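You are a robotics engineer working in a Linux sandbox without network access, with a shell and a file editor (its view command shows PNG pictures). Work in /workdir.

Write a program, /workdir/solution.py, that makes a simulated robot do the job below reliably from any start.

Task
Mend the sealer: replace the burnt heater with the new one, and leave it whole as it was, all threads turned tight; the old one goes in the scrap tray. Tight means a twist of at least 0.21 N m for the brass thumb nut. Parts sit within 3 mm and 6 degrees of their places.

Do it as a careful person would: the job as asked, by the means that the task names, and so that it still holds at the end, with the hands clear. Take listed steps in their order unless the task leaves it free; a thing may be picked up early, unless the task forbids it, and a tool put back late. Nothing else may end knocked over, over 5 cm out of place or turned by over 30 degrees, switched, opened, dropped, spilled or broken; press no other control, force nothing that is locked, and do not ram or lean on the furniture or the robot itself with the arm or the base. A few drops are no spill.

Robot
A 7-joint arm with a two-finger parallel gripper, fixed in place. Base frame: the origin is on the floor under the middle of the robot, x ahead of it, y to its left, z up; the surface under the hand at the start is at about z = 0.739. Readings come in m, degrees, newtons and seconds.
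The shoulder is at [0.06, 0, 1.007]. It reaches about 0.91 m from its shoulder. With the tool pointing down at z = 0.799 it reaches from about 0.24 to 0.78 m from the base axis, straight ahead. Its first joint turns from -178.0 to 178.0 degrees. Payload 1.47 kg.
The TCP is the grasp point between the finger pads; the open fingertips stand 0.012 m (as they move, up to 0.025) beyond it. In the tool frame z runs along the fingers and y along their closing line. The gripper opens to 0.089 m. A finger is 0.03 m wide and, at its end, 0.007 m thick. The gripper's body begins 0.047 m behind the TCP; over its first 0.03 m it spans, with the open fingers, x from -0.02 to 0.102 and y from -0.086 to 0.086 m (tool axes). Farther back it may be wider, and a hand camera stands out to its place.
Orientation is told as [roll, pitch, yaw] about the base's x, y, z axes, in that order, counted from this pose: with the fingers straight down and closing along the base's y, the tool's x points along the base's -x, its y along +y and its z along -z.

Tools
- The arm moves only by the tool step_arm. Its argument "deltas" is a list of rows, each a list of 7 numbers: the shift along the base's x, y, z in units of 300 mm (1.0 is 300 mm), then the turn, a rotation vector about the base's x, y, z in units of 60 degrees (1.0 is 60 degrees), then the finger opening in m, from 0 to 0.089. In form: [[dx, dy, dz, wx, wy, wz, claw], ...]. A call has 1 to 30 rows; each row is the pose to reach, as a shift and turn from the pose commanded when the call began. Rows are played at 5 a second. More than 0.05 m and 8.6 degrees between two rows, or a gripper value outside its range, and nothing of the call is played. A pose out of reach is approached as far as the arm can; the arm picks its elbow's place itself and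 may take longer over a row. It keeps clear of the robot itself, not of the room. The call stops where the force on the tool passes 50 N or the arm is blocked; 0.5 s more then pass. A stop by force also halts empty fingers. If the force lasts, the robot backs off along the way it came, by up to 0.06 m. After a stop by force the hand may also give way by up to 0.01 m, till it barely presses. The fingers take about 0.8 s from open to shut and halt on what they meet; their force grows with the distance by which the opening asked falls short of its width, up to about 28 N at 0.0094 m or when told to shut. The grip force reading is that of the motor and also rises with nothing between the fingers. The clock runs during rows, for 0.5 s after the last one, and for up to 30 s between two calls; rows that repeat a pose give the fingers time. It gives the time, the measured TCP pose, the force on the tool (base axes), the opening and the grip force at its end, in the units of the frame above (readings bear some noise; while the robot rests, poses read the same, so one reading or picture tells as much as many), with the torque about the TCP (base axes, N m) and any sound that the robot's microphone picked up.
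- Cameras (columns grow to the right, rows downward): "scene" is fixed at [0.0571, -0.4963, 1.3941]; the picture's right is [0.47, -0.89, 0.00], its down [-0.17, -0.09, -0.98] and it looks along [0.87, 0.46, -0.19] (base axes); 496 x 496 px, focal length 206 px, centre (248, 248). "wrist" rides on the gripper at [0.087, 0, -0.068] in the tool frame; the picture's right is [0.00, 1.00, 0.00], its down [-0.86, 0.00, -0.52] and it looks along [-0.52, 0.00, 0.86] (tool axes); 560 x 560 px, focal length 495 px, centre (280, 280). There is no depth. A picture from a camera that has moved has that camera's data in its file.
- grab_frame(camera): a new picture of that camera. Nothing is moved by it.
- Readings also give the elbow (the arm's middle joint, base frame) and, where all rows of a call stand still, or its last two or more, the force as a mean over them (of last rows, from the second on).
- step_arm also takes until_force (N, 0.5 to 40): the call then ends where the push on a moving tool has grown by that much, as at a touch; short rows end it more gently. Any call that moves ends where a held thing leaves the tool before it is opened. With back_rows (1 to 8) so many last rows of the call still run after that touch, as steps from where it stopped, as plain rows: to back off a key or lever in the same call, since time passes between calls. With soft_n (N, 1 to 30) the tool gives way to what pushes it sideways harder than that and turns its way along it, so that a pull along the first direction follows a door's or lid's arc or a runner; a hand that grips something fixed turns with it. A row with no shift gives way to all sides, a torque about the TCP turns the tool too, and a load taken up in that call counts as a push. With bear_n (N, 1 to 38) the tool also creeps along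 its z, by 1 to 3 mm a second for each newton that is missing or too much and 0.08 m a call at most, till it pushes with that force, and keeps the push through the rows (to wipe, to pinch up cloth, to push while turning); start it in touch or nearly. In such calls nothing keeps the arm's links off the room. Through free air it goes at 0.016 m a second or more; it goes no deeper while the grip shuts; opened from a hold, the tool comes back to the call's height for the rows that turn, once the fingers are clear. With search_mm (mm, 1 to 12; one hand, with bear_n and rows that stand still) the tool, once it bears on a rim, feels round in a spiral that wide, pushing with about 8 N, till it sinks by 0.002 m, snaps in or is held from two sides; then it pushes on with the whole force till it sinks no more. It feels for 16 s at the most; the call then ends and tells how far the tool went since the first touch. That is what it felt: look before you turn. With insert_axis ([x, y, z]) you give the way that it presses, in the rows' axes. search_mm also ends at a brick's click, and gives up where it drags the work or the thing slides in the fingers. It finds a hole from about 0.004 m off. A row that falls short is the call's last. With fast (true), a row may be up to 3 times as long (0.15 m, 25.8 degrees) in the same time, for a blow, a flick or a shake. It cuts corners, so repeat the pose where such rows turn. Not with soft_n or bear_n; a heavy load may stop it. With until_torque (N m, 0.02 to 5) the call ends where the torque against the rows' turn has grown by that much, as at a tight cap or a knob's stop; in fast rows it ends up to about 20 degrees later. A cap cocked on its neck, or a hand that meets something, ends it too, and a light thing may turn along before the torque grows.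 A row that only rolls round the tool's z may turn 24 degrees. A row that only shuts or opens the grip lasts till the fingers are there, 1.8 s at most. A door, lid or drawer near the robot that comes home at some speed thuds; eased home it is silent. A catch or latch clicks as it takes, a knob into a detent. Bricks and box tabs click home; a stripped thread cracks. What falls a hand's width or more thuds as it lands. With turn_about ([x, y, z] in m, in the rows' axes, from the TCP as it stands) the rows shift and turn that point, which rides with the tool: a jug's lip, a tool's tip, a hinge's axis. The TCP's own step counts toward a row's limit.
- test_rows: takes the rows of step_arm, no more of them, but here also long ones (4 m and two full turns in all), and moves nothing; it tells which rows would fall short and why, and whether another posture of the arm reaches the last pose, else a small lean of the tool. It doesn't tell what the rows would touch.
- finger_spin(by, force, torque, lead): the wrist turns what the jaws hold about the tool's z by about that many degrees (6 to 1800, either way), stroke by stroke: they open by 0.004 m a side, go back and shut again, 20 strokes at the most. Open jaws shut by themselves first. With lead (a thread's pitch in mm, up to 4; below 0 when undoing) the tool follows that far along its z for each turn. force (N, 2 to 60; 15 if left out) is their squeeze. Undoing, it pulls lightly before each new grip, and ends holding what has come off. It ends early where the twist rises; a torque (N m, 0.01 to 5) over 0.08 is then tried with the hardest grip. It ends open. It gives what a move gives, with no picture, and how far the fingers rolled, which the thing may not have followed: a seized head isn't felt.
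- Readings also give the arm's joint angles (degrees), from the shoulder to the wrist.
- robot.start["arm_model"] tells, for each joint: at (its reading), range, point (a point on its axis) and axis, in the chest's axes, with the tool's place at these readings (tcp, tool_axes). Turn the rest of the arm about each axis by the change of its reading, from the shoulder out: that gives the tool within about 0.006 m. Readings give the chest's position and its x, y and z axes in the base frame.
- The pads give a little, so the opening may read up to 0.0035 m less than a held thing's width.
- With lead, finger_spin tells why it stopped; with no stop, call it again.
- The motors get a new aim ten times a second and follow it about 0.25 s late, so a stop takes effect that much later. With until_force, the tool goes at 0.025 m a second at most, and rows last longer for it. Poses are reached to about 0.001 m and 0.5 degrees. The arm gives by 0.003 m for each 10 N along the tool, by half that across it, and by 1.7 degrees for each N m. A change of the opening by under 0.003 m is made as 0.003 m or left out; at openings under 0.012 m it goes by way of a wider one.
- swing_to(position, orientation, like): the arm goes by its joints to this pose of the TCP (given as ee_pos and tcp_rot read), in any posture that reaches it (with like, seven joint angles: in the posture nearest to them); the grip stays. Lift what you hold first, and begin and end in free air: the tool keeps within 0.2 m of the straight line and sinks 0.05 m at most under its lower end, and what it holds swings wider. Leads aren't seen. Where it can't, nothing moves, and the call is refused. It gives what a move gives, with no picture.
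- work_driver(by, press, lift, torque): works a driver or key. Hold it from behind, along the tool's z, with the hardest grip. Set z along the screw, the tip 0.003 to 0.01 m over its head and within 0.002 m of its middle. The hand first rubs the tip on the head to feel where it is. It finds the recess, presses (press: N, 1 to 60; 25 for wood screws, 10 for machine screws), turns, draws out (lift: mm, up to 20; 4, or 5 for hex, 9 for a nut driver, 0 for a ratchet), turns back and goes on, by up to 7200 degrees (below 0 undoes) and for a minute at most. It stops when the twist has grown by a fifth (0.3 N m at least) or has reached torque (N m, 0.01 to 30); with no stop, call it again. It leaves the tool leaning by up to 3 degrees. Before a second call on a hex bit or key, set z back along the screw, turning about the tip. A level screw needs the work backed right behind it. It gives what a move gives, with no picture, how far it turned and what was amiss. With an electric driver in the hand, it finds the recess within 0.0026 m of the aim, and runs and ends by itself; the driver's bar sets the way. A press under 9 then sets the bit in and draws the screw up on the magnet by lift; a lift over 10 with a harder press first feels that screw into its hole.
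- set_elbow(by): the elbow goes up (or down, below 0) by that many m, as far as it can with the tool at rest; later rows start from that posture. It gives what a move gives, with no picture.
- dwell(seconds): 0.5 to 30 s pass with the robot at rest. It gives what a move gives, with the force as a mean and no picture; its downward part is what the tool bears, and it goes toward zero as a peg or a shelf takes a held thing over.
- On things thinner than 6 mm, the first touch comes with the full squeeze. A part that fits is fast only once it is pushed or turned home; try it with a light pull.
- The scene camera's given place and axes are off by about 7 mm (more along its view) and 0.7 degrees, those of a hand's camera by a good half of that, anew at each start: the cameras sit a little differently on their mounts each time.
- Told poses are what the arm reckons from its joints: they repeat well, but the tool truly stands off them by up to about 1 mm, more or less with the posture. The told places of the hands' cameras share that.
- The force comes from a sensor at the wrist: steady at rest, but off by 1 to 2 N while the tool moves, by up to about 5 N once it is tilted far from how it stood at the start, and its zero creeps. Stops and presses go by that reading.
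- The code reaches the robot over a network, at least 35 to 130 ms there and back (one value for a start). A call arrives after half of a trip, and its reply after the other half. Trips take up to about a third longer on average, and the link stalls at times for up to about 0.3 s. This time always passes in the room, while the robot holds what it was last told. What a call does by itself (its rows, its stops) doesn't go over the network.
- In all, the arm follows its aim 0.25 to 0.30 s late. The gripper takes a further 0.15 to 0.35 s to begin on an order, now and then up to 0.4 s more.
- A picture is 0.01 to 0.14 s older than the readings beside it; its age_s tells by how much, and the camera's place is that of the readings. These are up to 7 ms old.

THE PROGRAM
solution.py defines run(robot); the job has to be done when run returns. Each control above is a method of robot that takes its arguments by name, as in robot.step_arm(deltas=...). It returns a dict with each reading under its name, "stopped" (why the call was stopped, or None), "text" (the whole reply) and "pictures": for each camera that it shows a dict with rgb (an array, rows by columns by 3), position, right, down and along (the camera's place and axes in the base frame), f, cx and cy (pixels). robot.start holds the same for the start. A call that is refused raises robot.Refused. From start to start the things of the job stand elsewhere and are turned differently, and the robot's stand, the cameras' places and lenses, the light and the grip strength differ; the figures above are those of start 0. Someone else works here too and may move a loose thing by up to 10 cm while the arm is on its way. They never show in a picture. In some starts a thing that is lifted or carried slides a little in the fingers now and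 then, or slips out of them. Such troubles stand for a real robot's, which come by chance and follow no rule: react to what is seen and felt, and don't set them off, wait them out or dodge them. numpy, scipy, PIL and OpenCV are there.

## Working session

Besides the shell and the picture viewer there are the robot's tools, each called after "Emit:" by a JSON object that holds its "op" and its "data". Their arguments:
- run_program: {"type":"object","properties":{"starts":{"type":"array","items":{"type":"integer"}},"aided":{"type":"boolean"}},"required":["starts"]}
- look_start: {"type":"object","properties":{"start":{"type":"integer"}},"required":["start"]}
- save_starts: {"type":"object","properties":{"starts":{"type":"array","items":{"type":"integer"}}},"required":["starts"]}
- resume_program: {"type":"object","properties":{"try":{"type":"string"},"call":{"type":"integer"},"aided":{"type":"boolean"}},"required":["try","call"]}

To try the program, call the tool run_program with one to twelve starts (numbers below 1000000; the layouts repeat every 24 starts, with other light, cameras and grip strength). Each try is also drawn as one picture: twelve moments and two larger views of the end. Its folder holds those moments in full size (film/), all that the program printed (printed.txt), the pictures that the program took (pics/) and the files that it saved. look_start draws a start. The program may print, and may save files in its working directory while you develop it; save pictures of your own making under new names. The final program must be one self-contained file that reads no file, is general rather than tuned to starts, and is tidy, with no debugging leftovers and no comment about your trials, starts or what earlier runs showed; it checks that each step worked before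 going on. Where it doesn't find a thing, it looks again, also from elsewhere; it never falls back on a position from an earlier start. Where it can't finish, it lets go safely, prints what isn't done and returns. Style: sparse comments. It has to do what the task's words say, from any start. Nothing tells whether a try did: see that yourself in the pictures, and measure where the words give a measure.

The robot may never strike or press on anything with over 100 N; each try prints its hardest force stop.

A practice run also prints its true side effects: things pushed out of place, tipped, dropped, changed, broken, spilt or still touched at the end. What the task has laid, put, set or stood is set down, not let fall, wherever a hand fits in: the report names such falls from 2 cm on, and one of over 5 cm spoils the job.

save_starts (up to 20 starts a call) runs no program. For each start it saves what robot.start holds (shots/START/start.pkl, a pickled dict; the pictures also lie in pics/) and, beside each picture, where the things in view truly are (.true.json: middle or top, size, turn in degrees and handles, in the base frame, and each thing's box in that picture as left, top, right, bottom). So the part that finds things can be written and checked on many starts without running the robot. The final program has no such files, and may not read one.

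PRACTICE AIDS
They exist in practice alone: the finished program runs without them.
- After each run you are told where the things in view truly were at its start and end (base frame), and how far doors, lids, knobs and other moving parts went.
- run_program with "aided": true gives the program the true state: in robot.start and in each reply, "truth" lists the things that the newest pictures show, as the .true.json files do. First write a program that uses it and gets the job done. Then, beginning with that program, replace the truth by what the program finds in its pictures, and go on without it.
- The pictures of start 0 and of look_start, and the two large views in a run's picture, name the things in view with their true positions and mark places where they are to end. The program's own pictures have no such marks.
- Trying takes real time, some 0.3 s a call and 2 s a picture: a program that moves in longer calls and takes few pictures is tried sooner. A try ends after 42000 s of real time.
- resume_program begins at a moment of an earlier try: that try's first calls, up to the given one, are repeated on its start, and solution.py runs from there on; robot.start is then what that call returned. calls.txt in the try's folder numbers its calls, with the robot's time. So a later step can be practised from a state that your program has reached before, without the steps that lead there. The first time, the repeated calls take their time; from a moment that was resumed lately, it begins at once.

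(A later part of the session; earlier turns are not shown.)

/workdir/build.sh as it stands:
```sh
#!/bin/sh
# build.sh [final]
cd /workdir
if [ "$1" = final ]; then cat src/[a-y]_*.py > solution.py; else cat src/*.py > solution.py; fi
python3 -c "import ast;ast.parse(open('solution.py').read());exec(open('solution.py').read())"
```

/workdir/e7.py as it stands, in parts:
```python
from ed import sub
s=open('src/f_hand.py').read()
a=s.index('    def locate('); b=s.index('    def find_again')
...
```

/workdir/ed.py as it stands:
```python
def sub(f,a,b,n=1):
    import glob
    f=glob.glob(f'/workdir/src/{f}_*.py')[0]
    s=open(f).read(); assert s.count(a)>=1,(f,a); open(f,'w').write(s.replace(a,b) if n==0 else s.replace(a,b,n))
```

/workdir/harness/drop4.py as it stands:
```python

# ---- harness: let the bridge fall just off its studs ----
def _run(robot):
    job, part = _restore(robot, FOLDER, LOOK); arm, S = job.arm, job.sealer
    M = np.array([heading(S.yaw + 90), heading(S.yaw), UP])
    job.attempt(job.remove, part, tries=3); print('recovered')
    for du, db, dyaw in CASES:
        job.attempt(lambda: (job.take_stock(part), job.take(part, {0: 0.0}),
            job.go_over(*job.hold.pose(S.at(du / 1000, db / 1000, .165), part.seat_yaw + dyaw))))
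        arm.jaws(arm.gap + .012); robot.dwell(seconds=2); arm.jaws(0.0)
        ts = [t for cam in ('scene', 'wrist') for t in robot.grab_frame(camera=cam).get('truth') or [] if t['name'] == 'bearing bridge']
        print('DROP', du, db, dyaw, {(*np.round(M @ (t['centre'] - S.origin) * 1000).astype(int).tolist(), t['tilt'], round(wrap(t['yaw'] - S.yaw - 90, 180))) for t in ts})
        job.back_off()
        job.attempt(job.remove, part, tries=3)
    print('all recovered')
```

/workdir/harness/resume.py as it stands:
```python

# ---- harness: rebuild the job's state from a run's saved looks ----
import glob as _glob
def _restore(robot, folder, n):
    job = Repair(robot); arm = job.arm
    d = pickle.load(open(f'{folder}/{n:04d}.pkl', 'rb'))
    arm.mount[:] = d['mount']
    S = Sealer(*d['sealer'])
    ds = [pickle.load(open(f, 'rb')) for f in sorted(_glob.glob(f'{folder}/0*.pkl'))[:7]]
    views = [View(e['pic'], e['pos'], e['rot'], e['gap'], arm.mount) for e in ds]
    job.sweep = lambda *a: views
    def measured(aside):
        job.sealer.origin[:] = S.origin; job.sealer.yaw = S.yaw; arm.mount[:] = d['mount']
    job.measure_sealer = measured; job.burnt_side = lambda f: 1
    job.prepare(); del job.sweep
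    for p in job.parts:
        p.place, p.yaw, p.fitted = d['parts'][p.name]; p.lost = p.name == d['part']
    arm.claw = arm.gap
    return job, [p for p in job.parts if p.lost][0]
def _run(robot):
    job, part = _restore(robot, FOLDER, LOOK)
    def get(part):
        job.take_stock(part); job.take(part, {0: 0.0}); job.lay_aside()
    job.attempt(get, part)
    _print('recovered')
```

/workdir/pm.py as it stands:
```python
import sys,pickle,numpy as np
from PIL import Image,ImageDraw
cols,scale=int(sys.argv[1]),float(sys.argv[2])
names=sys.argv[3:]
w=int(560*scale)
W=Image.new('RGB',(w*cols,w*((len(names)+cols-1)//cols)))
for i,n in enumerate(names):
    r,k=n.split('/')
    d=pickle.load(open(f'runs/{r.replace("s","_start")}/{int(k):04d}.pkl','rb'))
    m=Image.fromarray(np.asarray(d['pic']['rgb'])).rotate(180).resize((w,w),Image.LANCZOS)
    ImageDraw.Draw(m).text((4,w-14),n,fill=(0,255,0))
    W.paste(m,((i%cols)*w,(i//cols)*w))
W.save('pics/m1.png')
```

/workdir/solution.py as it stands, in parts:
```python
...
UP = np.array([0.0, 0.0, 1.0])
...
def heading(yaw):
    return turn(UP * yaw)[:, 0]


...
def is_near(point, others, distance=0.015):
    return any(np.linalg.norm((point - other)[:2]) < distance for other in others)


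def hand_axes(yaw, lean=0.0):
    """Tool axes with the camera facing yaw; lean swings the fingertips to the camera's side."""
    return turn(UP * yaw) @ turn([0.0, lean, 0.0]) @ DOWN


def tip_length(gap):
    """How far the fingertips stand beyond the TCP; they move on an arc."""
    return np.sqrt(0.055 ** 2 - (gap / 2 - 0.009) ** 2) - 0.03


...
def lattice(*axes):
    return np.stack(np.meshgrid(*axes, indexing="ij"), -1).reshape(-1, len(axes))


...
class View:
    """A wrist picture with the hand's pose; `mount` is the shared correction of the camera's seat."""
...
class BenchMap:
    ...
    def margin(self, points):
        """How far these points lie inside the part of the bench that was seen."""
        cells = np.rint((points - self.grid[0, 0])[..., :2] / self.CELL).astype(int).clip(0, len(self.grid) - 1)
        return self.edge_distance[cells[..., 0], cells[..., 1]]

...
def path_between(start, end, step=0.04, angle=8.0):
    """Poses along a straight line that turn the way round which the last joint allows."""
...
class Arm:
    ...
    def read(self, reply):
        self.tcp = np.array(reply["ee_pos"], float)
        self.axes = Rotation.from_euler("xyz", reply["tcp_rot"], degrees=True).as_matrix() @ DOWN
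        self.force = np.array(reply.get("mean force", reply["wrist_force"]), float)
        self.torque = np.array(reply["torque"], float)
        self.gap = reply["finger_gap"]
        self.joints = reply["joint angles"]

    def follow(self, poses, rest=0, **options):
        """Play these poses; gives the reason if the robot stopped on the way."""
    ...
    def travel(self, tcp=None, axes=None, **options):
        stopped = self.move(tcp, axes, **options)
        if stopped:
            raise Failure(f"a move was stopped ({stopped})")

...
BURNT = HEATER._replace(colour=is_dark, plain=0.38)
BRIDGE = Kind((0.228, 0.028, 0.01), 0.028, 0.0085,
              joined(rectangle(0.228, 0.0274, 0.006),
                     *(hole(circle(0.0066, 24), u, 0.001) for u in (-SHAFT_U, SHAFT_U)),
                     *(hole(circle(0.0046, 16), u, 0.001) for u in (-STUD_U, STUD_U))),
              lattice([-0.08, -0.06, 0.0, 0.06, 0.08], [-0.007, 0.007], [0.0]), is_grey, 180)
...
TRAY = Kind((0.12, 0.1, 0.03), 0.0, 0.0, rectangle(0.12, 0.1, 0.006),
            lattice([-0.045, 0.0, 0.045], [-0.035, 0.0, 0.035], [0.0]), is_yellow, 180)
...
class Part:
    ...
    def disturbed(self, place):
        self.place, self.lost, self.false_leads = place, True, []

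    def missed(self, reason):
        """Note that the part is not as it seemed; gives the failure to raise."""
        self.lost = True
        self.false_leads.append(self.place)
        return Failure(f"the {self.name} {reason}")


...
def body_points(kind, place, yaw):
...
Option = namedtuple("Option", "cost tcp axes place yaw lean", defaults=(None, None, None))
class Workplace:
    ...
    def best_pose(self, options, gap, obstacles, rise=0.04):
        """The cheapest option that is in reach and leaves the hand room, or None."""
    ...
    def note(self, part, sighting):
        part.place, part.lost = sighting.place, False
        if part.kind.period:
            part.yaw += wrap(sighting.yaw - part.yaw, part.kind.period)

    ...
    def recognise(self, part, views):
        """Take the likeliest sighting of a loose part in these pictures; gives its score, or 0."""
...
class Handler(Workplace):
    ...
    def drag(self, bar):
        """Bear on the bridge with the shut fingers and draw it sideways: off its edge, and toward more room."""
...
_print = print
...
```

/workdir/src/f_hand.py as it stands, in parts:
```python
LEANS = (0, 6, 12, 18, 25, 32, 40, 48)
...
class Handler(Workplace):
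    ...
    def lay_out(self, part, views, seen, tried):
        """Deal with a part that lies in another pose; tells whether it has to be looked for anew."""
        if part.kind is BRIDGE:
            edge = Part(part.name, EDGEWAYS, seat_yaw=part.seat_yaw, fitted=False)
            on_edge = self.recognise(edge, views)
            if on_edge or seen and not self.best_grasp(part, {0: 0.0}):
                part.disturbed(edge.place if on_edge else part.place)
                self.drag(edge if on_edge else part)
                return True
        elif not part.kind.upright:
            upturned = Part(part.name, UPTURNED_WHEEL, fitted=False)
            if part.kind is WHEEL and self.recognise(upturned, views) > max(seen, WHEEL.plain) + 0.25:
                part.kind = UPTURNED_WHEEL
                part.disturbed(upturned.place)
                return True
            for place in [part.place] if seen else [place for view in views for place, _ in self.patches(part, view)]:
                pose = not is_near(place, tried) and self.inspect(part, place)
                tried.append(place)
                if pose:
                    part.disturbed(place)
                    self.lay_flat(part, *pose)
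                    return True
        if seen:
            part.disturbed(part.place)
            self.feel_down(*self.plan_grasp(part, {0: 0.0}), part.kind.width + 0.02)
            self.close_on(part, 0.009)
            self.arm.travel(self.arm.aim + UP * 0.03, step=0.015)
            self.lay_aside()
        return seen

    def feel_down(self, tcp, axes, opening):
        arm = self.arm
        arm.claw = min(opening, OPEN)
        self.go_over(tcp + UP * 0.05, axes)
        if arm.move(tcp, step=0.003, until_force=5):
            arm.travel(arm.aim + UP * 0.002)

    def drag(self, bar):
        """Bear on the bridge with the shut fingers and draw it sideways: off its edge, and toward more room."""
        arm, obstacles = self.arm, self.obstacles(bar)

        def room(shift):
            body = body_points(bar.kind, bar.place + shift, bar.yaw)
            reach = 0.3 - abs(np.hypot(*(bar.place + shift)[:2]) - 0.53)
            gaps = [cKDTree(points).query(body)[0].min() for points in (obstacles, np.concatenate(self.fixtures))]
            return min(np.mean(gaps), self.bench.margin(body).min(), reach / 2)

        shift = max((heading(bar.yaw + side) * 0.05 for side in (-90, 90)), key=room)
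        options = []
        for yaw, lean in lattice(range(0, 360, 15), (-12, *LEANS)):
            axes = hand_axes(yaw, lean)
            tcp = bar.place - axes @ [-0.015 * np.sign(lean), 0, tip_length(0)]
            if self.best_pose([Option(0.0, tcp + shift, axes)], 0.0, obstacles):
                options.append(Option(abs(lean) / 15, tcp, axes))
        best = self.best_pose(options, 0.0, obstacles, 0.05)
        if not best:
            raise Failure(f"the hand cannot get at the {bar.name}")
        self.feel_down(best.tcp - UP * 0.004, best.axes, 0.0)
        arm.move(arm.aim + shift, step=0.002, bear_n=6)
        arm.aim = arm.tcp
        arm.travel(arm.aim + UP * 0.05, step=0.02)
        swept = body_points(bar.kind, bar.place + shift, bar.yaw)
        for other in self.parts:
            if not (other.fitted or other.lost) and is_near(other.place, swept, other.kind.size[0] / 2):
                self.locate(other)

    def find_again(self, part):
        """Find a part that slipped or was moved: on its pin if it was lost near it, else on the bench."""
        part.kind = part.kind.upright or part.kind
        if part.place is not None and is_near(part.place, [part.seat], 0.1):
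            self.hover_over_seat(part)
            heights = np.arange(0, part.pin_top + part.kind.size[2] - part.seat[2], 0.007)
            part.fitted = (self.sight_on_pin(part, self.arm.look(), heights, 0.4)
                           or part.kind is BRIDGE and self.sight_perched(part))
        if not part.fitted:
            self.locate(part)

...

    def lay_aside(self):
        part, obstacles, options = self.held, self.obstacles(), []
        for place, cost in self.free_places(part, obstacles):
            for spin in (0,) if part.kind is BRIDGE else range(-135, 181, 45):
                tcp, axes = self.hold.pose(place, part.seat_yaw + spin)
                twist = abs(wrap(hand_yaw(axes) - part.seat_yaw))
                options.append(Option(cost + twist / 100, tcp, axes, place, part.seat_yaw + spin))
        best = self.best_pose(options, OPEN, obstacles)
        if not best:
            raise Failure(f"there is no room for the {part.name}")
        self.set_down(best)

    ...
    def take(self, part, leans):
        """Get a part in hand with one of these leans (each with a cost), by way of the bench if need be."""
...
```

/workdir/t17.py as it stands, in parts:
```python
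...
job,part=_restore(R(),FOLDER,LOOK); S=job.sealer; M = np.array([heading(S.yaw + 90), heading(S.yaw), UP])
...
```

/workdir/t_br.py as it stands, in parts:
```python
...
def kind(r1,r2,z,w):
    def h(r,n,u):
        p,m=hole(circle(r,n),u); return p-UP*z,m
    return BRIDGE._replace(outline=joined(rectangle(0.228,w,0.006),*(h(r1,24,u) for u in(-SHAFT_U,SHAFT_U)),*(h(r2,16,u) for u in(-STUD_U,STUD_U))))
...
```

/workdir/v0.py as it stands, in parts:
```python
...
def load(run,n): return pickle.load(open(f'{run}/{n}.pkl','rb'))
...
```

View /workdir/runs/060_start203/film.png

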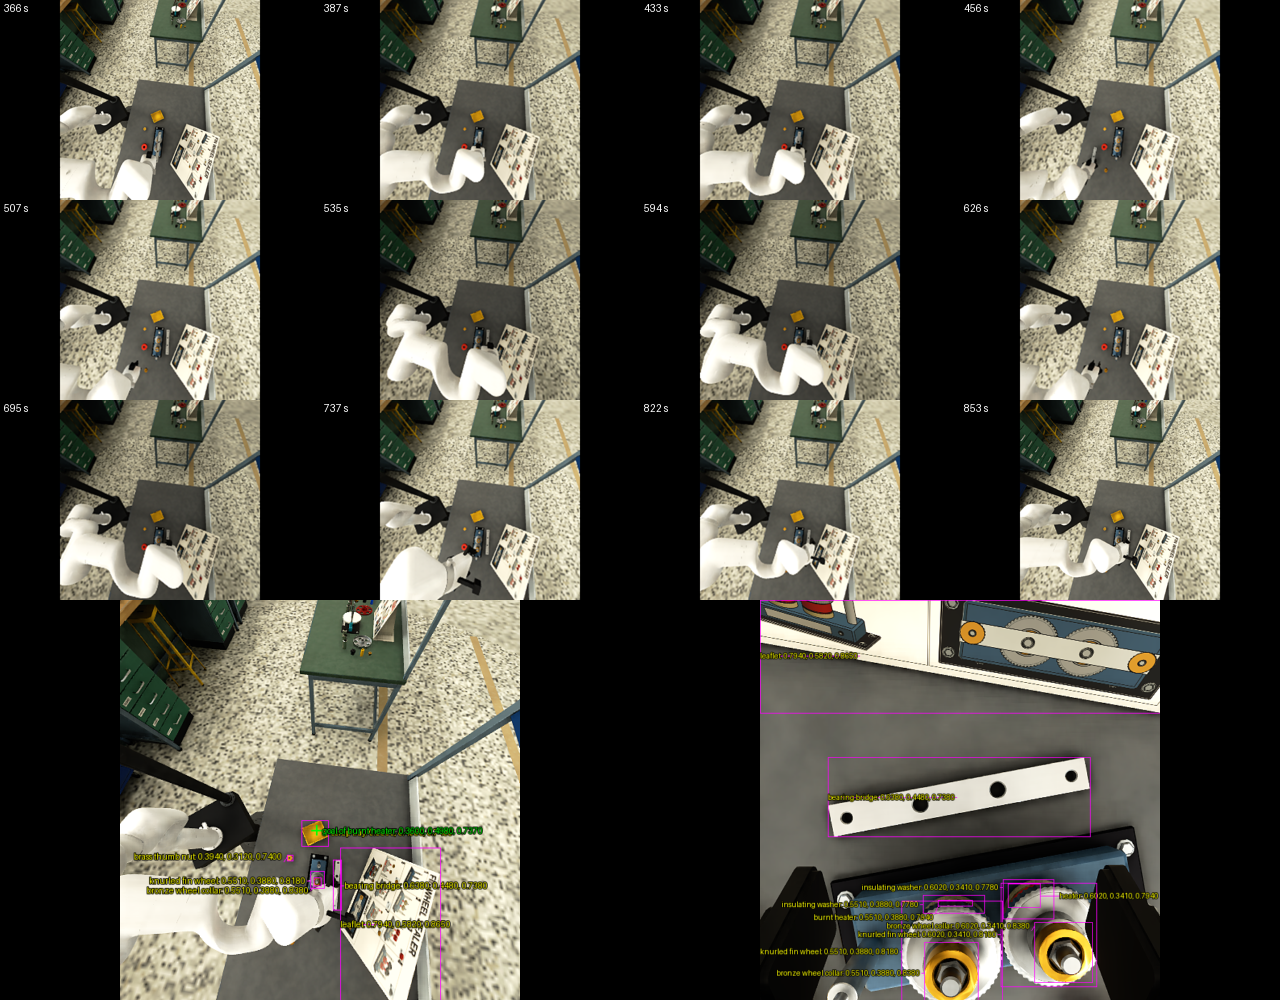

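```bash
cd /workdir && sed -n 51,80p runs/060_start203/log.txt | cut -c1-250; grep -c stopped runs/060_start203/log.txt; grep stopped runs/060_start203/log.txt | cut -c1-250
```

```text
19 t780 get.take_stock.find_again.locate.lay_out.drag.feel_down.travel p12.3,105.3,39.8 r-0.2,17.8,-120.1 F0.6,0.1,0.1 T-0.09,-0.03,0.00 g0.0 q28,56,12,72,-4,37,-24  
20 t786 get.take_stock.find_again.locate.lay_out.drag p15.6,157.6,37.9 r-0.1,17.9,-120.2 F0.9,-2.2,5.5 T-0.19,0.02,-0.03 g0.0 q33,73,11,40,-4,51,-23  
21 t788 get.take_stock.find_again.locate.lay_out.drag.travel p16.7,156.9,81.8 r-0.2,17.8,-120.1 F0.3,0.4,0.3 T-0.09,0.04,-0.01 g0.0 q33,69,11,41,-4,55,-23  
22 t792 get.take_stock.find_again.locate.locate.search.look_at.go_over p18.6,63.4,214.9 r0.1,30.1,-142.1 F0.5,0.5,0.0 T-0.11,0.00,-0.04 g88.8 q33,26,5,98,-5,26,3  
23 LOOK get.take_stock.find_again.locate.locate.search.look_at bridge
   FIND 0.93 [ 41.  -11.1  23.8] y140.0 | 0.65 [53.5 55.7 31.1] y140.2
24 t794 back_off p18.6,63.3,214.9 r0.1,30.1,-142.1 F0.7,0.5,0.0 T-0.11,-0.01,-0.06 g88.8 q33,26,5,98,-5,26,3  
25 t795 back_off p18.6,63.3,214.9 r0.1,30.1,-142.1 F0.5,0.4,0.2 T-0.10,0.01,-0.04 g88.8 q33,26,5,98,-5,26,3  
PRINT Trying again: the bridge is out of the hand's reach
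26 t797 get.take_stock.find_again.locate.search.look_at.go_over p21.0,112.3,214.8 r0.1,30.2,-141.6 F0.6,0.3,0.4 T-0.11,0.03,-0.04 g88.8 q35,35,5,84,-5,32,4  
27 LOOK get.take_stock.find_again.locate.search.look_at bridge
   FIND 0.94 [-0.5  0.2 -0.3] y140.1 | 0.65 [11.5 67.2  6.8] y140.1
   FIND 0.81 [46.1 54.  26.9] y117.6 | 0.80 [48.7 38.2 28.4] y117.6
28 t804 get.take_stock.find_again.locate.lay_out.drag.feel_down.go_over p12.8,153.5,78.8 r0.1,18.1,-149.9 F0.4,-0.1,0.1 T-0.04,-0.03,0.01 g0.0 q38,64,2,48,-6,49,12  
29 t808 get.take_stock.find_again.locate.lay_out.drag.feel_down p12.9,154.5,37.7 r0.1,18.1,-149.9 F0.4,-0.3,0.6 T-0.09,-0.01,-0.01 g0.0 q38,69,1,48,-6,46,12  stopped in row 17: the force on the tool changed by as much as
30 t809 get.take_stock.find_again.locate.lay_out.drag.feel_down.travel p12.7,153.2,40.1 r0.1,18.1,-150.0 F0.5,0.7,0.3 T-0.15,0.04,-0.03 g0.0 q38,68,1,49,-6,46,12  
31 t815 get.take_stock.find_again.locate.lay_out.drag p10.5,111.2,38.0 r-0.1,19.0,-150.0 F0.8,3.9,8.4 T-0.09,-0.03,-0.02 g0.0 q37,55,1,73,-6,33,13  
32 t816 get.take_stock.find_again.locate.lay_out.drag.travel p9.9,107.2,78.5 r0.1,18.1,-150.0 F0.6,0.1,0.6 T-0.11,-0.01,-0.02 g0.0 q37,51,2,73,-6,38,12  
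33 t819 get.take_stock.find_again.locate.locate.search.look_at.go_over p18.9,109.0,209.2 r-0.2,30.0,-141.7 F0.6,0.4,0.4 T-0.12,0.02,-0.04 g88.8 q34,35,6,85,-5,31,3  
34 LOOK get.take_stock.find_again.locate.locate.search.look_at bridge
   FIND 0.96 [-34.4   8.8 -19.9] y138.1 | 0.66 [-24.4  76.  -14.3] y138.1
35 t822 back_off p19.0,109.0,209.2 r-0.2,30.0,-141.7 F0.8,0.4,0.4 T-0.14,0.01,-0.05 g88.8 q34,35,6,85,-5,31,3  
36 t823 back_off p19.0,109.0,209.2 r-0.2,30.0,-141.7 F0.6,0.3,0.5 T-0.12,0.03,-0.03 g88.8 q34,35,6,85,-5,31,3  
PRINT Trying again: the bridge is out of the hand's reach
37 t825 get.take_stock.find_again.locate.search.look_at.go_over p17.0,65.3,209.4 r-0.1,30.1,-142.4 F0.4,0.9,0.2 T-0.13,0.08,-0.03 g88.8 q32,26,6,98,-5,26,3  
38 LOOK get.take_stock.find_again.locate.search.look_at bridge
   FIND 0.95 [ 2.3 -0.9  1.3] y138.1 | 0.61 [ -8.4 -67.9  -4.8] y138.1
   FIND 0.82 [-41.4  30.7 -24.1] y137.9 | 0.80 [-45.3   6.  -26.3] y137.9
39 t828 back_off p17.0,65.3,209.4 r-0.2,30.1,-142.4 F0.4,0.9,0.3 T-0.13,0.08,-0.03 g88.8 q32,26,6,98,-5,26,3  
40 t829 back_off p17.0,65.3,209.4 r-0.1,30.1,-142.4 F0.3,0.9,0.2 T-0.13,0.09,-0.03 g88.8 q32,26,6,98,-5,26,3  
2
18 t779 get.take_stock.find_again.locate.lay_out.drag.feel_down p12.5,105.7,37.9 r-0.2,17.8,-120.1 F0.7,-0.3,1.1 T-0.10,-0.03,-0.03 g0.0 q28,56,12,71,-4,37,-24  stopped in row 17: the force on the tool changed by as much as
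29 t808 get.take_stock.find_again.locate.lay_out.drag.feel_down p12.9,154.5,37.7 r0.1,18.1,-149.9 F0.4,-0.3,0.6 T-0.09,-0.01,-0.01 g0.0 q38,69,1,48,-6,46,12  stopped in row 17: the force on the tool changed by as much as
```

```bash
cd /workdir && for f in runs/0{2,3,4,5}*/printed.txt; do grep -H -i "bridge" $f | grep -v DROP | head -2; done | cut -c1-140 | head -60
```

```text
runs/021_start102/printed.txt:Trying again: the bridge was not gripped
runs/021_start99/printed.txt:Trying again: the bridge slid in the fingers
runs/022_start113/printed.txt:Trying again: the bridge slid in the fingers
runs/022_start113/printed.txt:Trying again: the bridge slid in the fingers
runs/022_start115/printed.txt:Trying again: the bridge left no room for the fingers
runs/024_start104/printed.txt:Not done: take off the left thumb nut; take off the right thumb nut; take off the bridge; take off the collar;
runs/024_start109/printed.txt:Not done: fit the collar; fit the bridge; screw the left thumb nut tight; screw the right thumb nut tight.
runs/024_start128/printed.txt:Not done: fit the collar; fit the bridge; screw the left thumb nut tight; screw the right thumb nut tight.
runs/024_start17/printed.txt:Not done: take off the left thumb nut; take off the right thumb nut; take off the bridge; take off the collar;
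runs/024_start8/printed.txt:Not done: fit the collar; fit the bridge; screw the left thumb nut tight; screw the right thumb nut tight.
runs/024_start9/printed.txt:Not done: fit the wheel; fit the collar; fit the bridge; screw the left thumb nut tight; screw the right thumb
runs/026_start133/printed.txt:Trying again: the bridge was not gripped
runs/028_start131/printed.txt:Trying again: the bridge slid in the fingers
runs/029_start142/printed.txt:Trying again: the bridge did not come off
runs/031_start143/printed.txt:Trying again: the bridge left no room for the fingers
runs/031_start144/printed.txt:Trying again: the bridge left no room for the fingers
runs/031_start144/printed.txt:Trying again: the bridge was not gripped
runs/031_start146/printed.txt:Trying again: the bridge left no room for the fingers
runs/031_start148/printed.txt:Trying again: the bridge left no room for the fingers
runs/031_start151/printed.txt:Trying again: the bridge left no room for the fingers
runs/031_start153/printed.txt:Trying again: the bridge left no room for the fingers
runs/032_start144/printed.txt:Trying again: the bridge left no room for the fingers
runs/032_start146/printed.txt:Trying again: the bridge left no room for the fingers
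runs/035_start144/printed.txt:Trying again: the bridge left no room for the fingers
runs/038_start144/printed.txt:Trying again: the bridge is out of the hand's reach
runs/038_start144/printed.txt:Trying again: the bridge was not seen on its seat
runs/039_start144/printed.txt:Trying again: the bridge is out of the hand's reach
runs/039_start144/printed.txt:Trying again: the bridge is out of the hand's reach
runs/040_start144/printed.txt:Trying again: the bridge is out of the hand's reach
runs/041_start0/printed.txt:bridge[][180] bridge[180][180] bridge[180][180] bridge[180][180] bridge[180][180] bridge[0][0]
runs/041_start2/printed.txt:bridge[0][0] bridge[180][180] bridge[180][180] bridge[180][180] bridge[180][180] bridge[0][0]
runs/041_start7/printed.txt:bridge[][180] bridge[180][180] bridge[0][0] bridge[0][0] bridge[0][0] bridge[][180]
runs/041_start9/printed.txt:bridge[][180] bridge[0][0] bridge[180][180] bridge[180][180] bridge[180][180] bridge[180][180]
runs/043_start12/printed.txt:Trying again: the bridge is not where it was
runs/044_start156/printed.txt:Not done: fit the wheel; fit the collar; fit the bridge; screw on the left thumb nut; screw on the right thumb
runs/044_start166/printed.txt:Trying again: the bridge slid in the fingers
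runs/048_start176/printed.txt:Trying again: the bridge left no room for the fingers
runs/055_start203/printed.txt:Trying again: the bridge was not found
runs/055_start203/printed.txt:Trying again: the bridge was not found
runs/055_start206/printed.txt:Trying again: the bridge slid in the fingers
runs/056_start203/printed.txt:Trying again: the bridge was not gripped
runs/056_start203/printed.txt:Trying again: the bridge is out of the hand's reach
runs/058_start203/printed.txt:Trying again: the bridge is out of the hand's reach
runs/058_start203/printed.txt:Trying again: the hand cannot get at the bridge
runs/059_start203/printed.txt:Trying again: the bridge was not found
runs/059_start203/printed.txt:Trying again: the bridge is out of the hand's reach
```

```bash
cd /workdir && ./build.sh && cat > t23.py <<'E'
exec(open('t17.py').read().split("poses = ")[0])
d=pickle.load(open('runs/058_start203/0200.pkl','rb')); v=View(d['pic'],d['pos'],d['rot'],d['gap'],d['mount'])
job.recognise(part,[v]); part.disturbed(part.place)
def fd(tcp,axes,o): _print('feel',np.round(M@(tcp-S.origin),3)); job.arm.aim=tcp
job.feel_down=fd
job.arm.move=lambda t,**k:_print('drag to',np.round(M@(t-S.origin),3))
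job.arm.travel=lambda *a,**k:None
job.locate=lambda p:_print('locate',p.name)
job.drag(part)
E
python3 t23.py runs/055_start203 198
cat harness/resume.py harness/drop4.py >> solution.py && echo "FOLDER='/workdir/runs/055_start203'; LOOK=198; CASES=[(-9,-55,0),(-9,-65,-8),(0,-75,0),(-20,-60,5),(0,-50,0)]" >> solution.py
```

```text
feel [-0.011 -0.089  0.032]
drag to [-0.003 -0.138  0.032]
locate new heater
```

Emit:
{"op": "resume_program", "data": {"try": "055_start203", "call": 196, "aided": true}}

```text
start 203: the program ran to its end; ended at 531 s after 70 calls; force stops 0; side effects: none; picture: runs/061_start203/film.png
truly, at the start (base frame, m): insulating washer middle [0.551, 0.387, 0.778], turned -42.0 degrees; insulating washer middle [0.602, 0.341, 0.778], turned -42.0 degrees; heater middle [0.537, 0.222, 0.744], turned 35.0 degrees; heater middle [0.602, 0.341, 0.794], turned -42.0 degrees; knurled fin wheel middle [0.551, 0.387, 0.818], turned -42.0 degrees; knurled fin wheel middle [0.602, 0.341, 0.818], turned -42.0 degrees; bearing bridge middle [0.577, 0.364, 0.85], turned -42.0 degrees; brass thumb nut middle [0.502, 0.431, 0.862], turned -42.0 degrees; brass thumb nut middle [0.651, 0.297, 0.862], turned -42.0 degrees; burnt heater middle [0.551, 0.388, 0.794], turned -42.0 degrees; scrap tray top [0.36, 0.498, 0.737], turned -100.0 degrees; scrap tray middle [0.36, 0.498, 0.748], turned -100.0 degrees
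truly, at the end (base frame, m): 
Trying again: a move was stopped (stopped in row 7: the held thing left the tool; the commanded pose is now th
recovered
Trying again: the bridge is out of the hand's reach
Trying again: the bridge is out of the hand's reach
Trying again: a move was stopped (the arm fell short)
Trying again: the bridge is out of the hand's reach
Trying again: the hand cannot get at the bridge
Trying again: the bridge is out of the hand's reach
Trying again: the hand cannot get at the bridge
^^^^^^^^^^^^^^^^^^^^^^^^^^^^^^^^^^^^^^^^^^^^^^^^^^^^
  File "solution.py", line 1589, in attempt
    raise Fai
```

```bash
cd /workdir && grep -v FIND runs/061_start203/log.txt | head -62 | cut -c1-215; ls runs/061_start203/*.pkl | xargs -n1 basename | tr '\n' ' '
```

```text
1 t378 remove.take_stock.find_again.hover_over_seat.go_over p0.2,0.4,185.1 r-0.1,0.0,137.8 F0.2,0.2,-0.1 T-0.04,0.00,0.01 g88.8 q21,36,20,77,-12,69,84  
2 LOOK remove.take_stock.find_again bridge
3 t381 remove.lift_off.hover_over_seat.go_over p0.3,0.3,185.2 r-0.1,0.0,137.8 F0.2,0.4,0.0 T-0.06,0.01,0.01 g88.8 q21,36,20,77,-12,69,84  
4 t383 remove.lift_off.reach_down.travel p0.1,-0.5,179.8 r-0.1,0.0,137.8 F0.3,0.3,0.0 T-0.06,0.01,0.02 g44.0 q21,36,20,78,-12,68,84  
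5 t385 remove.lift_off.reach_down p0.0,-0.6,151.5 r-0.1,0.0,137.8 F-0.1,0.1,0.4 T-0.01,0.04,0.01 g44.0 q21,37,19,80,-13,64,84  
6 t387 remove.lift_off.close_on.jaws p0.1,1.6,153.2 r-0.7,0.0,137.8 F0.3,4.5,1.2 T0.00,-0.07,0.01 g29.2 q21,37,19,80,-13,64,84  
7 t390 remove.lift_off.draw_off.pull p0.3,-0.6,173.1 r-0.2,0.0,137.8 F0.1,0.4,-1.3 T-0.06,0.03,0.00 g29.2 q21,36,19,79,-12,67,84  
8 t392 remove.lay_aside.set_down.go_over p-109.6,-121.0,186.7 r-0.3,0.0,137.8 F0.1,0.6,0.0 T-0.09,0.06,0.00 g0.0 q6,19,17,102,-6,60,68 heard: thud stopped in row 7: the held thing left the tool; the commanded 
9 t393 back_off p-109.7,-121.0,186.7 r-0.3,0.0,137.8 F0.3,0.7,-0.1 T-0.11,0.05,0.01 g0.0 q6,19,17,101,-6,60,68  
10 t394 back_off p-109.6,-121.0,186.6 r-0.2,0.0,137.8 F0.3,0.7,0.0 T-0.11,0.05,0.01 g0.0 q6,19,17,101,-6,60,68  
PRINT Trying again: a move was stopped (stopped in row 7: the held thing left the tool; the commanded pose is now the measured one)
11 t397 remove.take_stock.find_again.locate.search.look_at.go_over p-111.6,-117.9,222.1 r0.0,19.9,-159.0 F-0.2,0.3,0.2 T-0.04,0.05,0.01 g88.8 q-0,5,22,120,-4,35,3  
12 LOOK remove.take_stock.find_again.locate.search.look_at bridge
PRINT recovered
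13 t400 back_off p-111.6,-117.9,222.0 r0.0,19.9,-159.0 F-0.0,0.3,0.1 T-0.04,0.04,0.01 g88.8 q-0,5,22,120,-4,35,3  
14 t401 back_off p-111.6,-117.9,222.0 r0.0,19.9,-159.0 F0.1,0.3,0.1 T-0.05,0.03,0.01 g88.8 q-0,5,22,120,-4,35,3  
PRINT Trying again: the bridge is out of the hand's reach
15 t404 take_stock.find_again.hover_over_seat.go_over p0.3,0.4,184.4 r-0.1,-0.2,137.9 F0.4,0.2,0.2 T-0.07,-0.02,0.01 g88.8 q23,36,17,77,-10,69,83  
16 LOOK take_stock.find_again bridge
17 t410 take_stock.find_again.sight_perched.look_at.go_over p7.5,-33.4,371.2 r0.2,29.9,-144.8 F-0.2,0.4,-0.2 T-0.03,0.06,0.02 g88.8 q14,1,22,105,-1,44,1  
18 LOOK take_stock.find_again.sight_perched.look_at bridge
19 t414 take_stock.find_again.locate.search.look_at.go_over p-56.7,-76.4,221.1 r0.1,25.1,-151.9 F0.4,0.4,0.1 T-0.10,0.03,-0.02 g88.8 q11,6,18,122,-4,27,3  
20 LOOK take_stock.find_again.locate.search.look_at bridge
21 t423 take_stock.find_again.locate.lay_out.drag.feel_down.go_over p-60.9,-74.7,221.3 r-0.1,7.9,60.4 F0.3,0.5,0.1 T-0.09,0.02,0.01 g0.0 q26,28,4,81,-6,78,151  
22 t425 take_stock.find_again.locate.lay_out.drag.feel_down.go_over p-61.9,-74.5,81.7 r0.0,6.1,44.9 F0.3,0.6,0.1 T-0.10,0.03,0.02 g0.0 q28,35,1,93,-3,58,165  
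23 t429 take_stock.find_again.locate.lay_out.drag.feel_down p-62.1,-74.7,38.9 r0.0,6.1,44.9 F1.0,-0.4,1.5 T-0.16,0.01,0.04 g0.0 q26,39,2,94,-4,53,166  stopped in row 17: the force on the tool changed by as much as
24 t430 take_stock.find_again.locate.lay_out.drag.feel_down.travel p-62.1,-74.5,41.0 r0.0,6.0,44.9 F0.7,0.6,0.3 T-0.15,0.00,0.03 g0.0 q26,39,2,94,-4,53,166  
25 t436 take_stock.find_again.locate.lay_out.drag p-62.0,-123.2,25.9 r-0.1,5.3,45.0 F1.2,4.0,4.7 T-0.07,-0.05,0.02 g0.0 q25,32,1,108,-4,45,164  
26 t437 take_stock.find_again.locate.lay_out.drag.travel p-62.1,-127.1,70.5 r0.0,6.1,44.9 F0.3,0.8,-0.2 T-0.13,0.06,0.01 g0.0 q25,27,1,108,-3,51,163  
27 t444 take_stock.find_again.locate.lay_out.drag.locate.search.look_at.go_over p-72.6,-115.6,216.5 r0.1,15.0,-170.2 F0.4,0.9,-0.2 T-0.15,0.05,-0.03 g88.8 q14,6,12,118,-8,42,22  
28 t445 take_stock.find_again.locate.lay_out.drag.locate.search.look_at.go_over p-73.9,-113.9,217.3 r-0.1,15.6,-155.1 F0.1,0.4,-0.3 T-0.06,0.02,0.00 g88.8 q12,5,13,119,-2,40,1  
29 LOOK take_stock.find_again.locate.lay_out.drag.locate.search.look_at new heater
30 t449 take_stock.find_again.locate.locate.search.look_at.go_over p-57.8,-80.0,216.7 r0.2,25.6,-152.1 F0.2,0.6,0.1 T-0.10,0.05,-0.01 g88.8 q14,6,14,123,-3,26,2  
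31 LOOK take_stock.find_again.locate.locate.search.look_at bridge
32 t451 back_off p-57.6,-80.0,216.8 r0.2,25.6,-152.1 F0.3,0.7,0.2 T-0.11,0.04,-0.01 g88.8 q14,6,14,123,-3,26,2  
33 t452 back_off p-57.6,-80.0,216.8 r0.2,25.6,-152.1 F0.3,0.6,0.2 T-0.10,0.05,-0.01 g88.8 q14,6,14,123,-3,26,2  
PRINT Trying again: the bridge is out of the hand's reach
34 t456 take_stock.find_again.hover_over_seat.go_over p-0.2,-3.2,179.4 r0.2,0.6,137.7 F0.5,0.5,-0.1 T-0.10,-0.01,0.02 g88.8 q30,34,8,79,-5,67,80  
35 LOOK take_stock.find_again bridge
36 t461 take_stock.find_again.sight_perched.look_at.go_over p7.6,-36.7,366.5 r0.0,30.8,-144.8 F0.6,0.3,0.0 T-0.10,-0.02,-0.04 g88.8 q23,0,12,107,0,42,-0  
37 LOOK take_stock.find_again.sight_perched.look_at bridge
38 t466 take_stock.find_again.locate.search.look_at.go_over p-56.6,-87.0,216.8 r0.0,25.9,-152.3 F0.6,0.3,0.4 T-0.10,0.03,-0.03 g88.8 q19,4,9,125,-1,25,1  
39 LOOK take_stock.find_again.locate.search.look_at bridge
40 t473 take_stock.find_again.locate.lay_out.drag.feel_down.go_over p-62.8,-80.2,78.4 r0.0,48.8,-135.2 F0.6,0.7,0.1 T-0.11,0.03,-0.08 g0.0 q11,24,16,120,136,14,-155  
41 t477 take_stock.find_again.locate.lay_out.drag.feel_down p-62.9,-79.7,37.3 r0.3,49.1,-135.1 F0.5,-0.0,0.6 T-0.07,-0.01,-0.05 g0.0 q16,29,10,119,142,19,-160  stopped in row 17: the force on the tool changed by as 
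42 t478 take_stock.find_again.locate.lay_out.drag.feel_down.travel p-62.7,-80.6,39.2 r0.2,49.1,-135.1 F0.6,0.1,0.1 T-0.07,-0.02,-0.06 g0.0 q16,29,10,120,141,19,-160  
43 t484 take_stock.find_again.locate.lay_out.drag p-64.6,-100.3,37.0 r0.5,50.9,-134.5 F1.1,7.2,19.4 T0.15,-0.20,-0.09 g0.0 q15,27,8,125,142,24,-162  
44 t485 take_stock.find_again.locate.lay_out.drag.travel p-63.7,-111.7,71.7 r-0.1,48.6,-135.3 F0.5,0.5,0.0 T-0.08,0.01,-0.03 g0.0 q14,20,11,127,135,18,-153  
45 t486 back_off p-63.6,-111.0,72.1 r-0.1,48.7,-135.2 F0.3,0.6,-0.1 T-0.07,0.02,-0.02 g0.0 q14,20,11,127,135,18,-153  
46 t488 back_off p-62.9,-111.0,177.6 r-0.1,48.6,-135.3 F0.6,0.5,-0.2 T-0.08,-0.01,-0.08 g0.0 q10,5,18,131,106,12,-118  
PRINT Trying again: a move was stopped (the arm fell short)
47 t493 take_stock.find_again.hover_over_seat.go_over p0.6,0.9,185.0 r0.1,0.1,138.1 F0.6,0.5,0.2 T-0.15,0.00,0.01 g88.8 q61,41,-39,76,26,72,63  
48 LOOK take_stock.find_again bridge
49 t498 take_stock.find_again.sight_perched.look_at.go_over p7.5,-32.1,371.7 r0.1,30.3,-144.9 F0.5,0.9,-0.2 T-0.13,0.03,-0.05 g88.8 q73,1,-38,105,1,44,-1  
50 LOOK take_stock.find_again.sight_perched.look_at bridge
51 t503 take_stock.find_again.locate.search.look_at.go_over p-56.6,-82.7,221.4 r0.1,25.1,-152.1 F0.7,0.3,0.4 T-0.14,-0.01,-0.04 g88.8 q71,7,-44,123,10,27,-7  
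52 LOOK take_stock.find_again.locate.search.look_at bridge
53 t506 back_off p-56.6,-82.6,221.7 r0.1,25.1,-152.1 F0.7,0.5,0.3 T-0.14,-0.01,-0.05 g88.8 q71,7,-44,123,9,27,-7  
54 t506 back_off p-56.6,-82.6,221.7 r0.1,25.1,-152.1 F0.8,0.5,0.5 T-0.16,0.00,-0.04 g88.8 q71,7,-44,123,9,27,-7  
PRINT Trying again: the bridge is out of the hand's reach
55 t508 take_stock.find_again.locate.search.look_at.go_over p-65.6,-92.5,222.8 r0.1,20.3,-153.2 F0.9,0.4,0.2 T-0.14,-0.03,-0.03 g88.8 q69,8,-44,119,9,35,-7  
56 LOOK take_stock.find_again.locate.search.look_at bridge
0002.pkl 0012.pkl 0016.pkl 0018.pkl 0020.pkl 0029.pkl 0031.pkl 0035.pkl 0037.pkl 0039.pkl 0048.pkl 0050.pkl 0052.pkl 0056.pkl 0060.pkl 0064.pkl 0068.pkl 
```

```bash
cd /workdir && python3 pm.py 3 0.8 061s203/20 061s203/31 061s203/56; grep -A3 -E "^(20|31|39|52|56) LOOK" runs/061_start203/log.txt | cut -c1-150
```

```text
20 LOOK take_stock.find_again.locate.search.look_at bridge
   FIND 0.95 [-2.3  0.5 -1.1] y137.9 | 0.68 [-23.4 -64.3 -11.1] y137.9
   FIND 0.89 [ -5.8 -62.6  -2.8] y137.9 | 0.51 [ 71.9 -71.   33.6] y137.9
21 t423 take_stock.find_again.locate.lay_out.drag.feel_down.go_over p-60.9,-74.7,221.3 r-0.1,7.9,60.4 F0.3,0.5,0.1 T-0.09,0.02,0.01 g0.0 q26,28,4,81,-
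--
31 LOOK take_stock.find_again.locate.locate.search.look_at bridge
   FIND 0.96 [-6.8 -0.2 -3.2] y137.9 | 0.61 [14.4 64.2  7.1] y137.9
32 t451 back_off p-57.6,-80.0,216.8 r0.2,25.6,-152.1 F0.3,0.7,0.2 T-0.11,0.04,-0.01 g88.8 q14,6,14,123,-3,26,2  
33 t452 back_off p-57.6,-80.0,216.8 r0.2,25.6,-152.1 F0.3,0.6,0.2 T-0.10,0.05,-0.01 g88.8 q14,6,14,123,-3,26,2  
--
39 LOOK take_stock.find_again.locate.search.look_at bridge
   FIND 0.95 [-1.5 -1.2 -0.7] y137.9 | 0.63 [-22.6 -65.2 -11. ] y137.8
   FIND 0.78 [  2.  -58.8   1. ] y137.8 | 0.59 [-17.6  -2.7  -8.5] y137.8
40 t473 take_stock.find_again.locate.lay_out.drag.feel_down.go_over p-62.8,-80.2,78.4 r0.0,48.8,-135.2 F0.6,0.7,0.1 T-0.11,0.03,-0.08 g0.0 q11,24,16,1
--
52 LOOK take_stock.find_again.locate.search.look_at bridge
   FIND 0.93 [-26.   11.7 -12.2] y129.5 | 0.61 [-13.5  78.9  -6.2] y129.5
53 t506 back_off p-56.6,-82.6,221.7 r0.1,25.1,-152.1 F0.7,0.5,0.3 T-0.14,-0.01,-0.05 g88.8 q71,7,-44,123,9,27,-7  
54 t506 back_off p-56.6,-82.6,221.7 r0.1,25.1,-152.1 F0.8,0.5,0.5 T-0.16,0.00,-0.04 g88.8 q71,7,-44,123,9,27,-7  
--
56 LOOK take_stock.find_again.locate.search.look_at bridge
   FIND 0.93 [-3.9  0.1 -1.5] y129.5 | 0.61 [10.2 67.1  3.9] y129.5
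   FIND 0.85 [ 24.8 -61.3   9.1] y137.9 | 0.75 [13.9 -0.6  5.1] y129.5
57 t512 back_off p-65.5,-92.6,222.8 r0.1,20.3,-153.2 F0.9,0.5,0.2 T-0.16,-0.02,-0.03 g88.8 q69,8,-44,119,9,35,-7  
```

View /workdir/pics/m1.png

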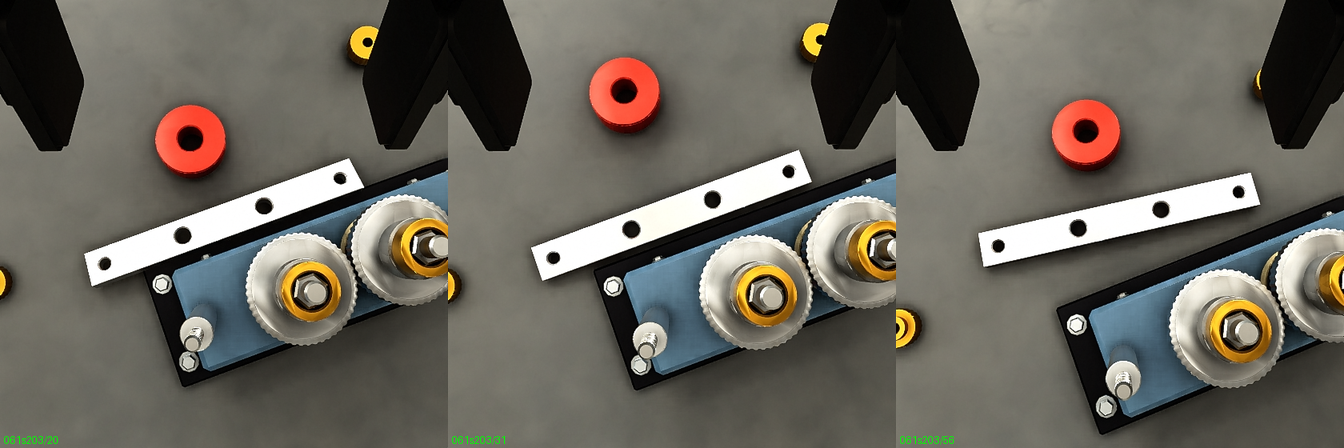

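```bash
cd /workdir && python3 - <<'E'
from ed import sub
s=open('src/f_hand.py').read()
a=s.index("    def drag(self, bar):"); b=s.index("    def find_again")
s=s[:a]+'''    def make_way(self, bar):
        """The sideways shift that gives the bridge most room; parts that lie there are laid elsewhere."""
        trees = [cKDTree(points) for points in (self.obstacles(bar), np.concatenate(self.fixtures))]

        def room(shift):
            body = body_points(BRIDGE, bar.place + shift, bar.yaw)
            reach = 0.3 - abs(np.hypot(*(bar.place + shift)[:2]) - 0.53)
            return min(np.mean([tree.query(body)[0].min() for tree in trees]), self.bench.margin(body).min(), reach / 2)

        shift = max((heading(bar.yaw + side) * 0.05 for side in (-90, 90)), key=room)
        way = body_points(BRIDGE, bar.place + shift, bar.yaw)
        for other in self.parts:
            movable = not (other.fitted or other.lost or other is bar or other.kind is TRAY or other.kind is BURNT)
            if movable and is_near(other.place, way, other.kind.size[0] / 2 + 0.02):
                self.take(other, {lean: lean / 15 for lean in LEANS})
                self.lay_aside(way)
        return shift

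    def drag(self, bar, shift):
        """Bear on the bridge with the shut fingers and draw it sideways, which also tips it off its edge."""
        arm, obstacles, options = self.arm, self.obstacles(bar), []
        for yaw, lean, behind in lattice(range(0, 360, 15), (-12, *LEANS), (0, 1)):
            axes = hand_axes(yaw, lean)
            touch = bar.place - shift / np.linalg.norm(shift) * behind * (bar.kind.size[1] - 0.01) / 4
            tcp = touch - axes @ [-0.015 * np.sign(lean), 0, tip_length(0)]
            if self.best_pose([Option(0.0, tcp + shift, axes)], 0.0, obstacles):
                options.append(Option(abs(lean) / 15 - behind, tcp, axes))
        best = self.best_pose(options, 0.0, obstacles, 0.05)
        if not best:
            raise bar.missed("lies where the hand cannot get at it")
        self.feel_down(best.tcp - UP * 0.004, best.axes, 0.0)
        start = (arm.aim, arm.aim_axes)
        arm.follow([start] * 4 + path_between(start, (arm.aim + shift, arm.aim_axes), 0.002), bear_n=6)
        arm.aim = arm.tcp
        arm.travel(arm.aim + UP * 0.05, step=0.02)

'''+s[b:]
open('src/f_hand.py','w').write(s)
sub('f',"""                part.disturbed(edge.place if on_edge else part.place)
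                self.drag(edge if on_edge else part)
""","""                bar = edge if on_edge else part
                self.note(part, bar)
                shift = self.make_way(part)
                part.disturbed(part.place)
                self.drag(bar, shift)
""")
sub('f',"""    def lay_aside(self):
        part, obstacles, options = self.held, self.obstacles(), []
""","""    def lay_aside(self, *keep_free):
        part, obstacles, options = self.held, np.concatenate([self.obstacles(), *keep_free]), []
""")
E
./build.sh && cat harness/resume.py harness/drop4.py >> solution.py && echo "FOLDER='/workdir/runs/055_start203'; LOOK=198; CASES=[(-9,-55,0),(-9,-65,-8),(-60,-65,0),(-20,-60,5),(0,-50,0)]" >> solution.py
```

```text
(no output)
```

Emit:
{"op": "resume_program", "data": {"try": "055_start203", "call": 196, "aided": true}}

```text
start 203: the program ran to its end; ended at 679 s after 145 calls; force stops 0; side effects: none; picture: runs/062_start203/film.png
truly, at the start (base frame, m): insulating washer middle [0.551, 0.387, 0.778], turned -42.0 degrees; insulating washer middle [0.602, 0.341, 0.778], turned -42.0 degrees; heater middle [0.537, 0.222, 0.744], turned 35.0 degrees; heater middle [0.602, 0.341, 0.794], turned -42.0 degrees; knurled fin wheel middle [0.551, 0.387, 0.818], turned -42.0 degrees; knurled fin wheel middle [0.602, 0.341, 0.818], turned -42.0 degrees; bearing bridge middle [0.577, 0.364, 0.85], turned -42.0 degrees; brass thumb nut middle [0.502, 0.431, 0.862], turned -42.0 degrees; brass thumb nut middle [0.651, 0.297, 0.862], turned -42.0 degrees; burnt heater middle [0.551, 0.388, 0.794], turned -42.0 degrees; scrap tray top [0.36, 0.498, 0.737], turned -100.0 degrees; scrap tray middle [0.36, 0.498, 0.748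], turned -100.0 degrees
truly, at the end (base frame, m): 
recovered
DROP -9 -55 0 {(-9, -133, 22, 9, 2)}
DROP -9 -65 -8 {(-33, -71, 8, 13, 4)}
Trying again: the bridge is out of the hand's reach
Trying again: a move was stopped (stopped in row 3: the held thing left the tool; the commanded pose is now th
Trying again: the bridge is out of the hand's reach
Trying again: a move was stopped (the arm fell short)
Trying again: the bridge is out of the hand's reach
Trying again: the bridge left no room for the fingers
Trying again: the bridge was not gripped
^^^^^^^^^^^^^^^^^^^^^^^^^^^^^^^^^^^^^^^^^^^^^^^^^^^^^^^^^^^^^^^
  File "solution.py", line 1599, in attempt
```

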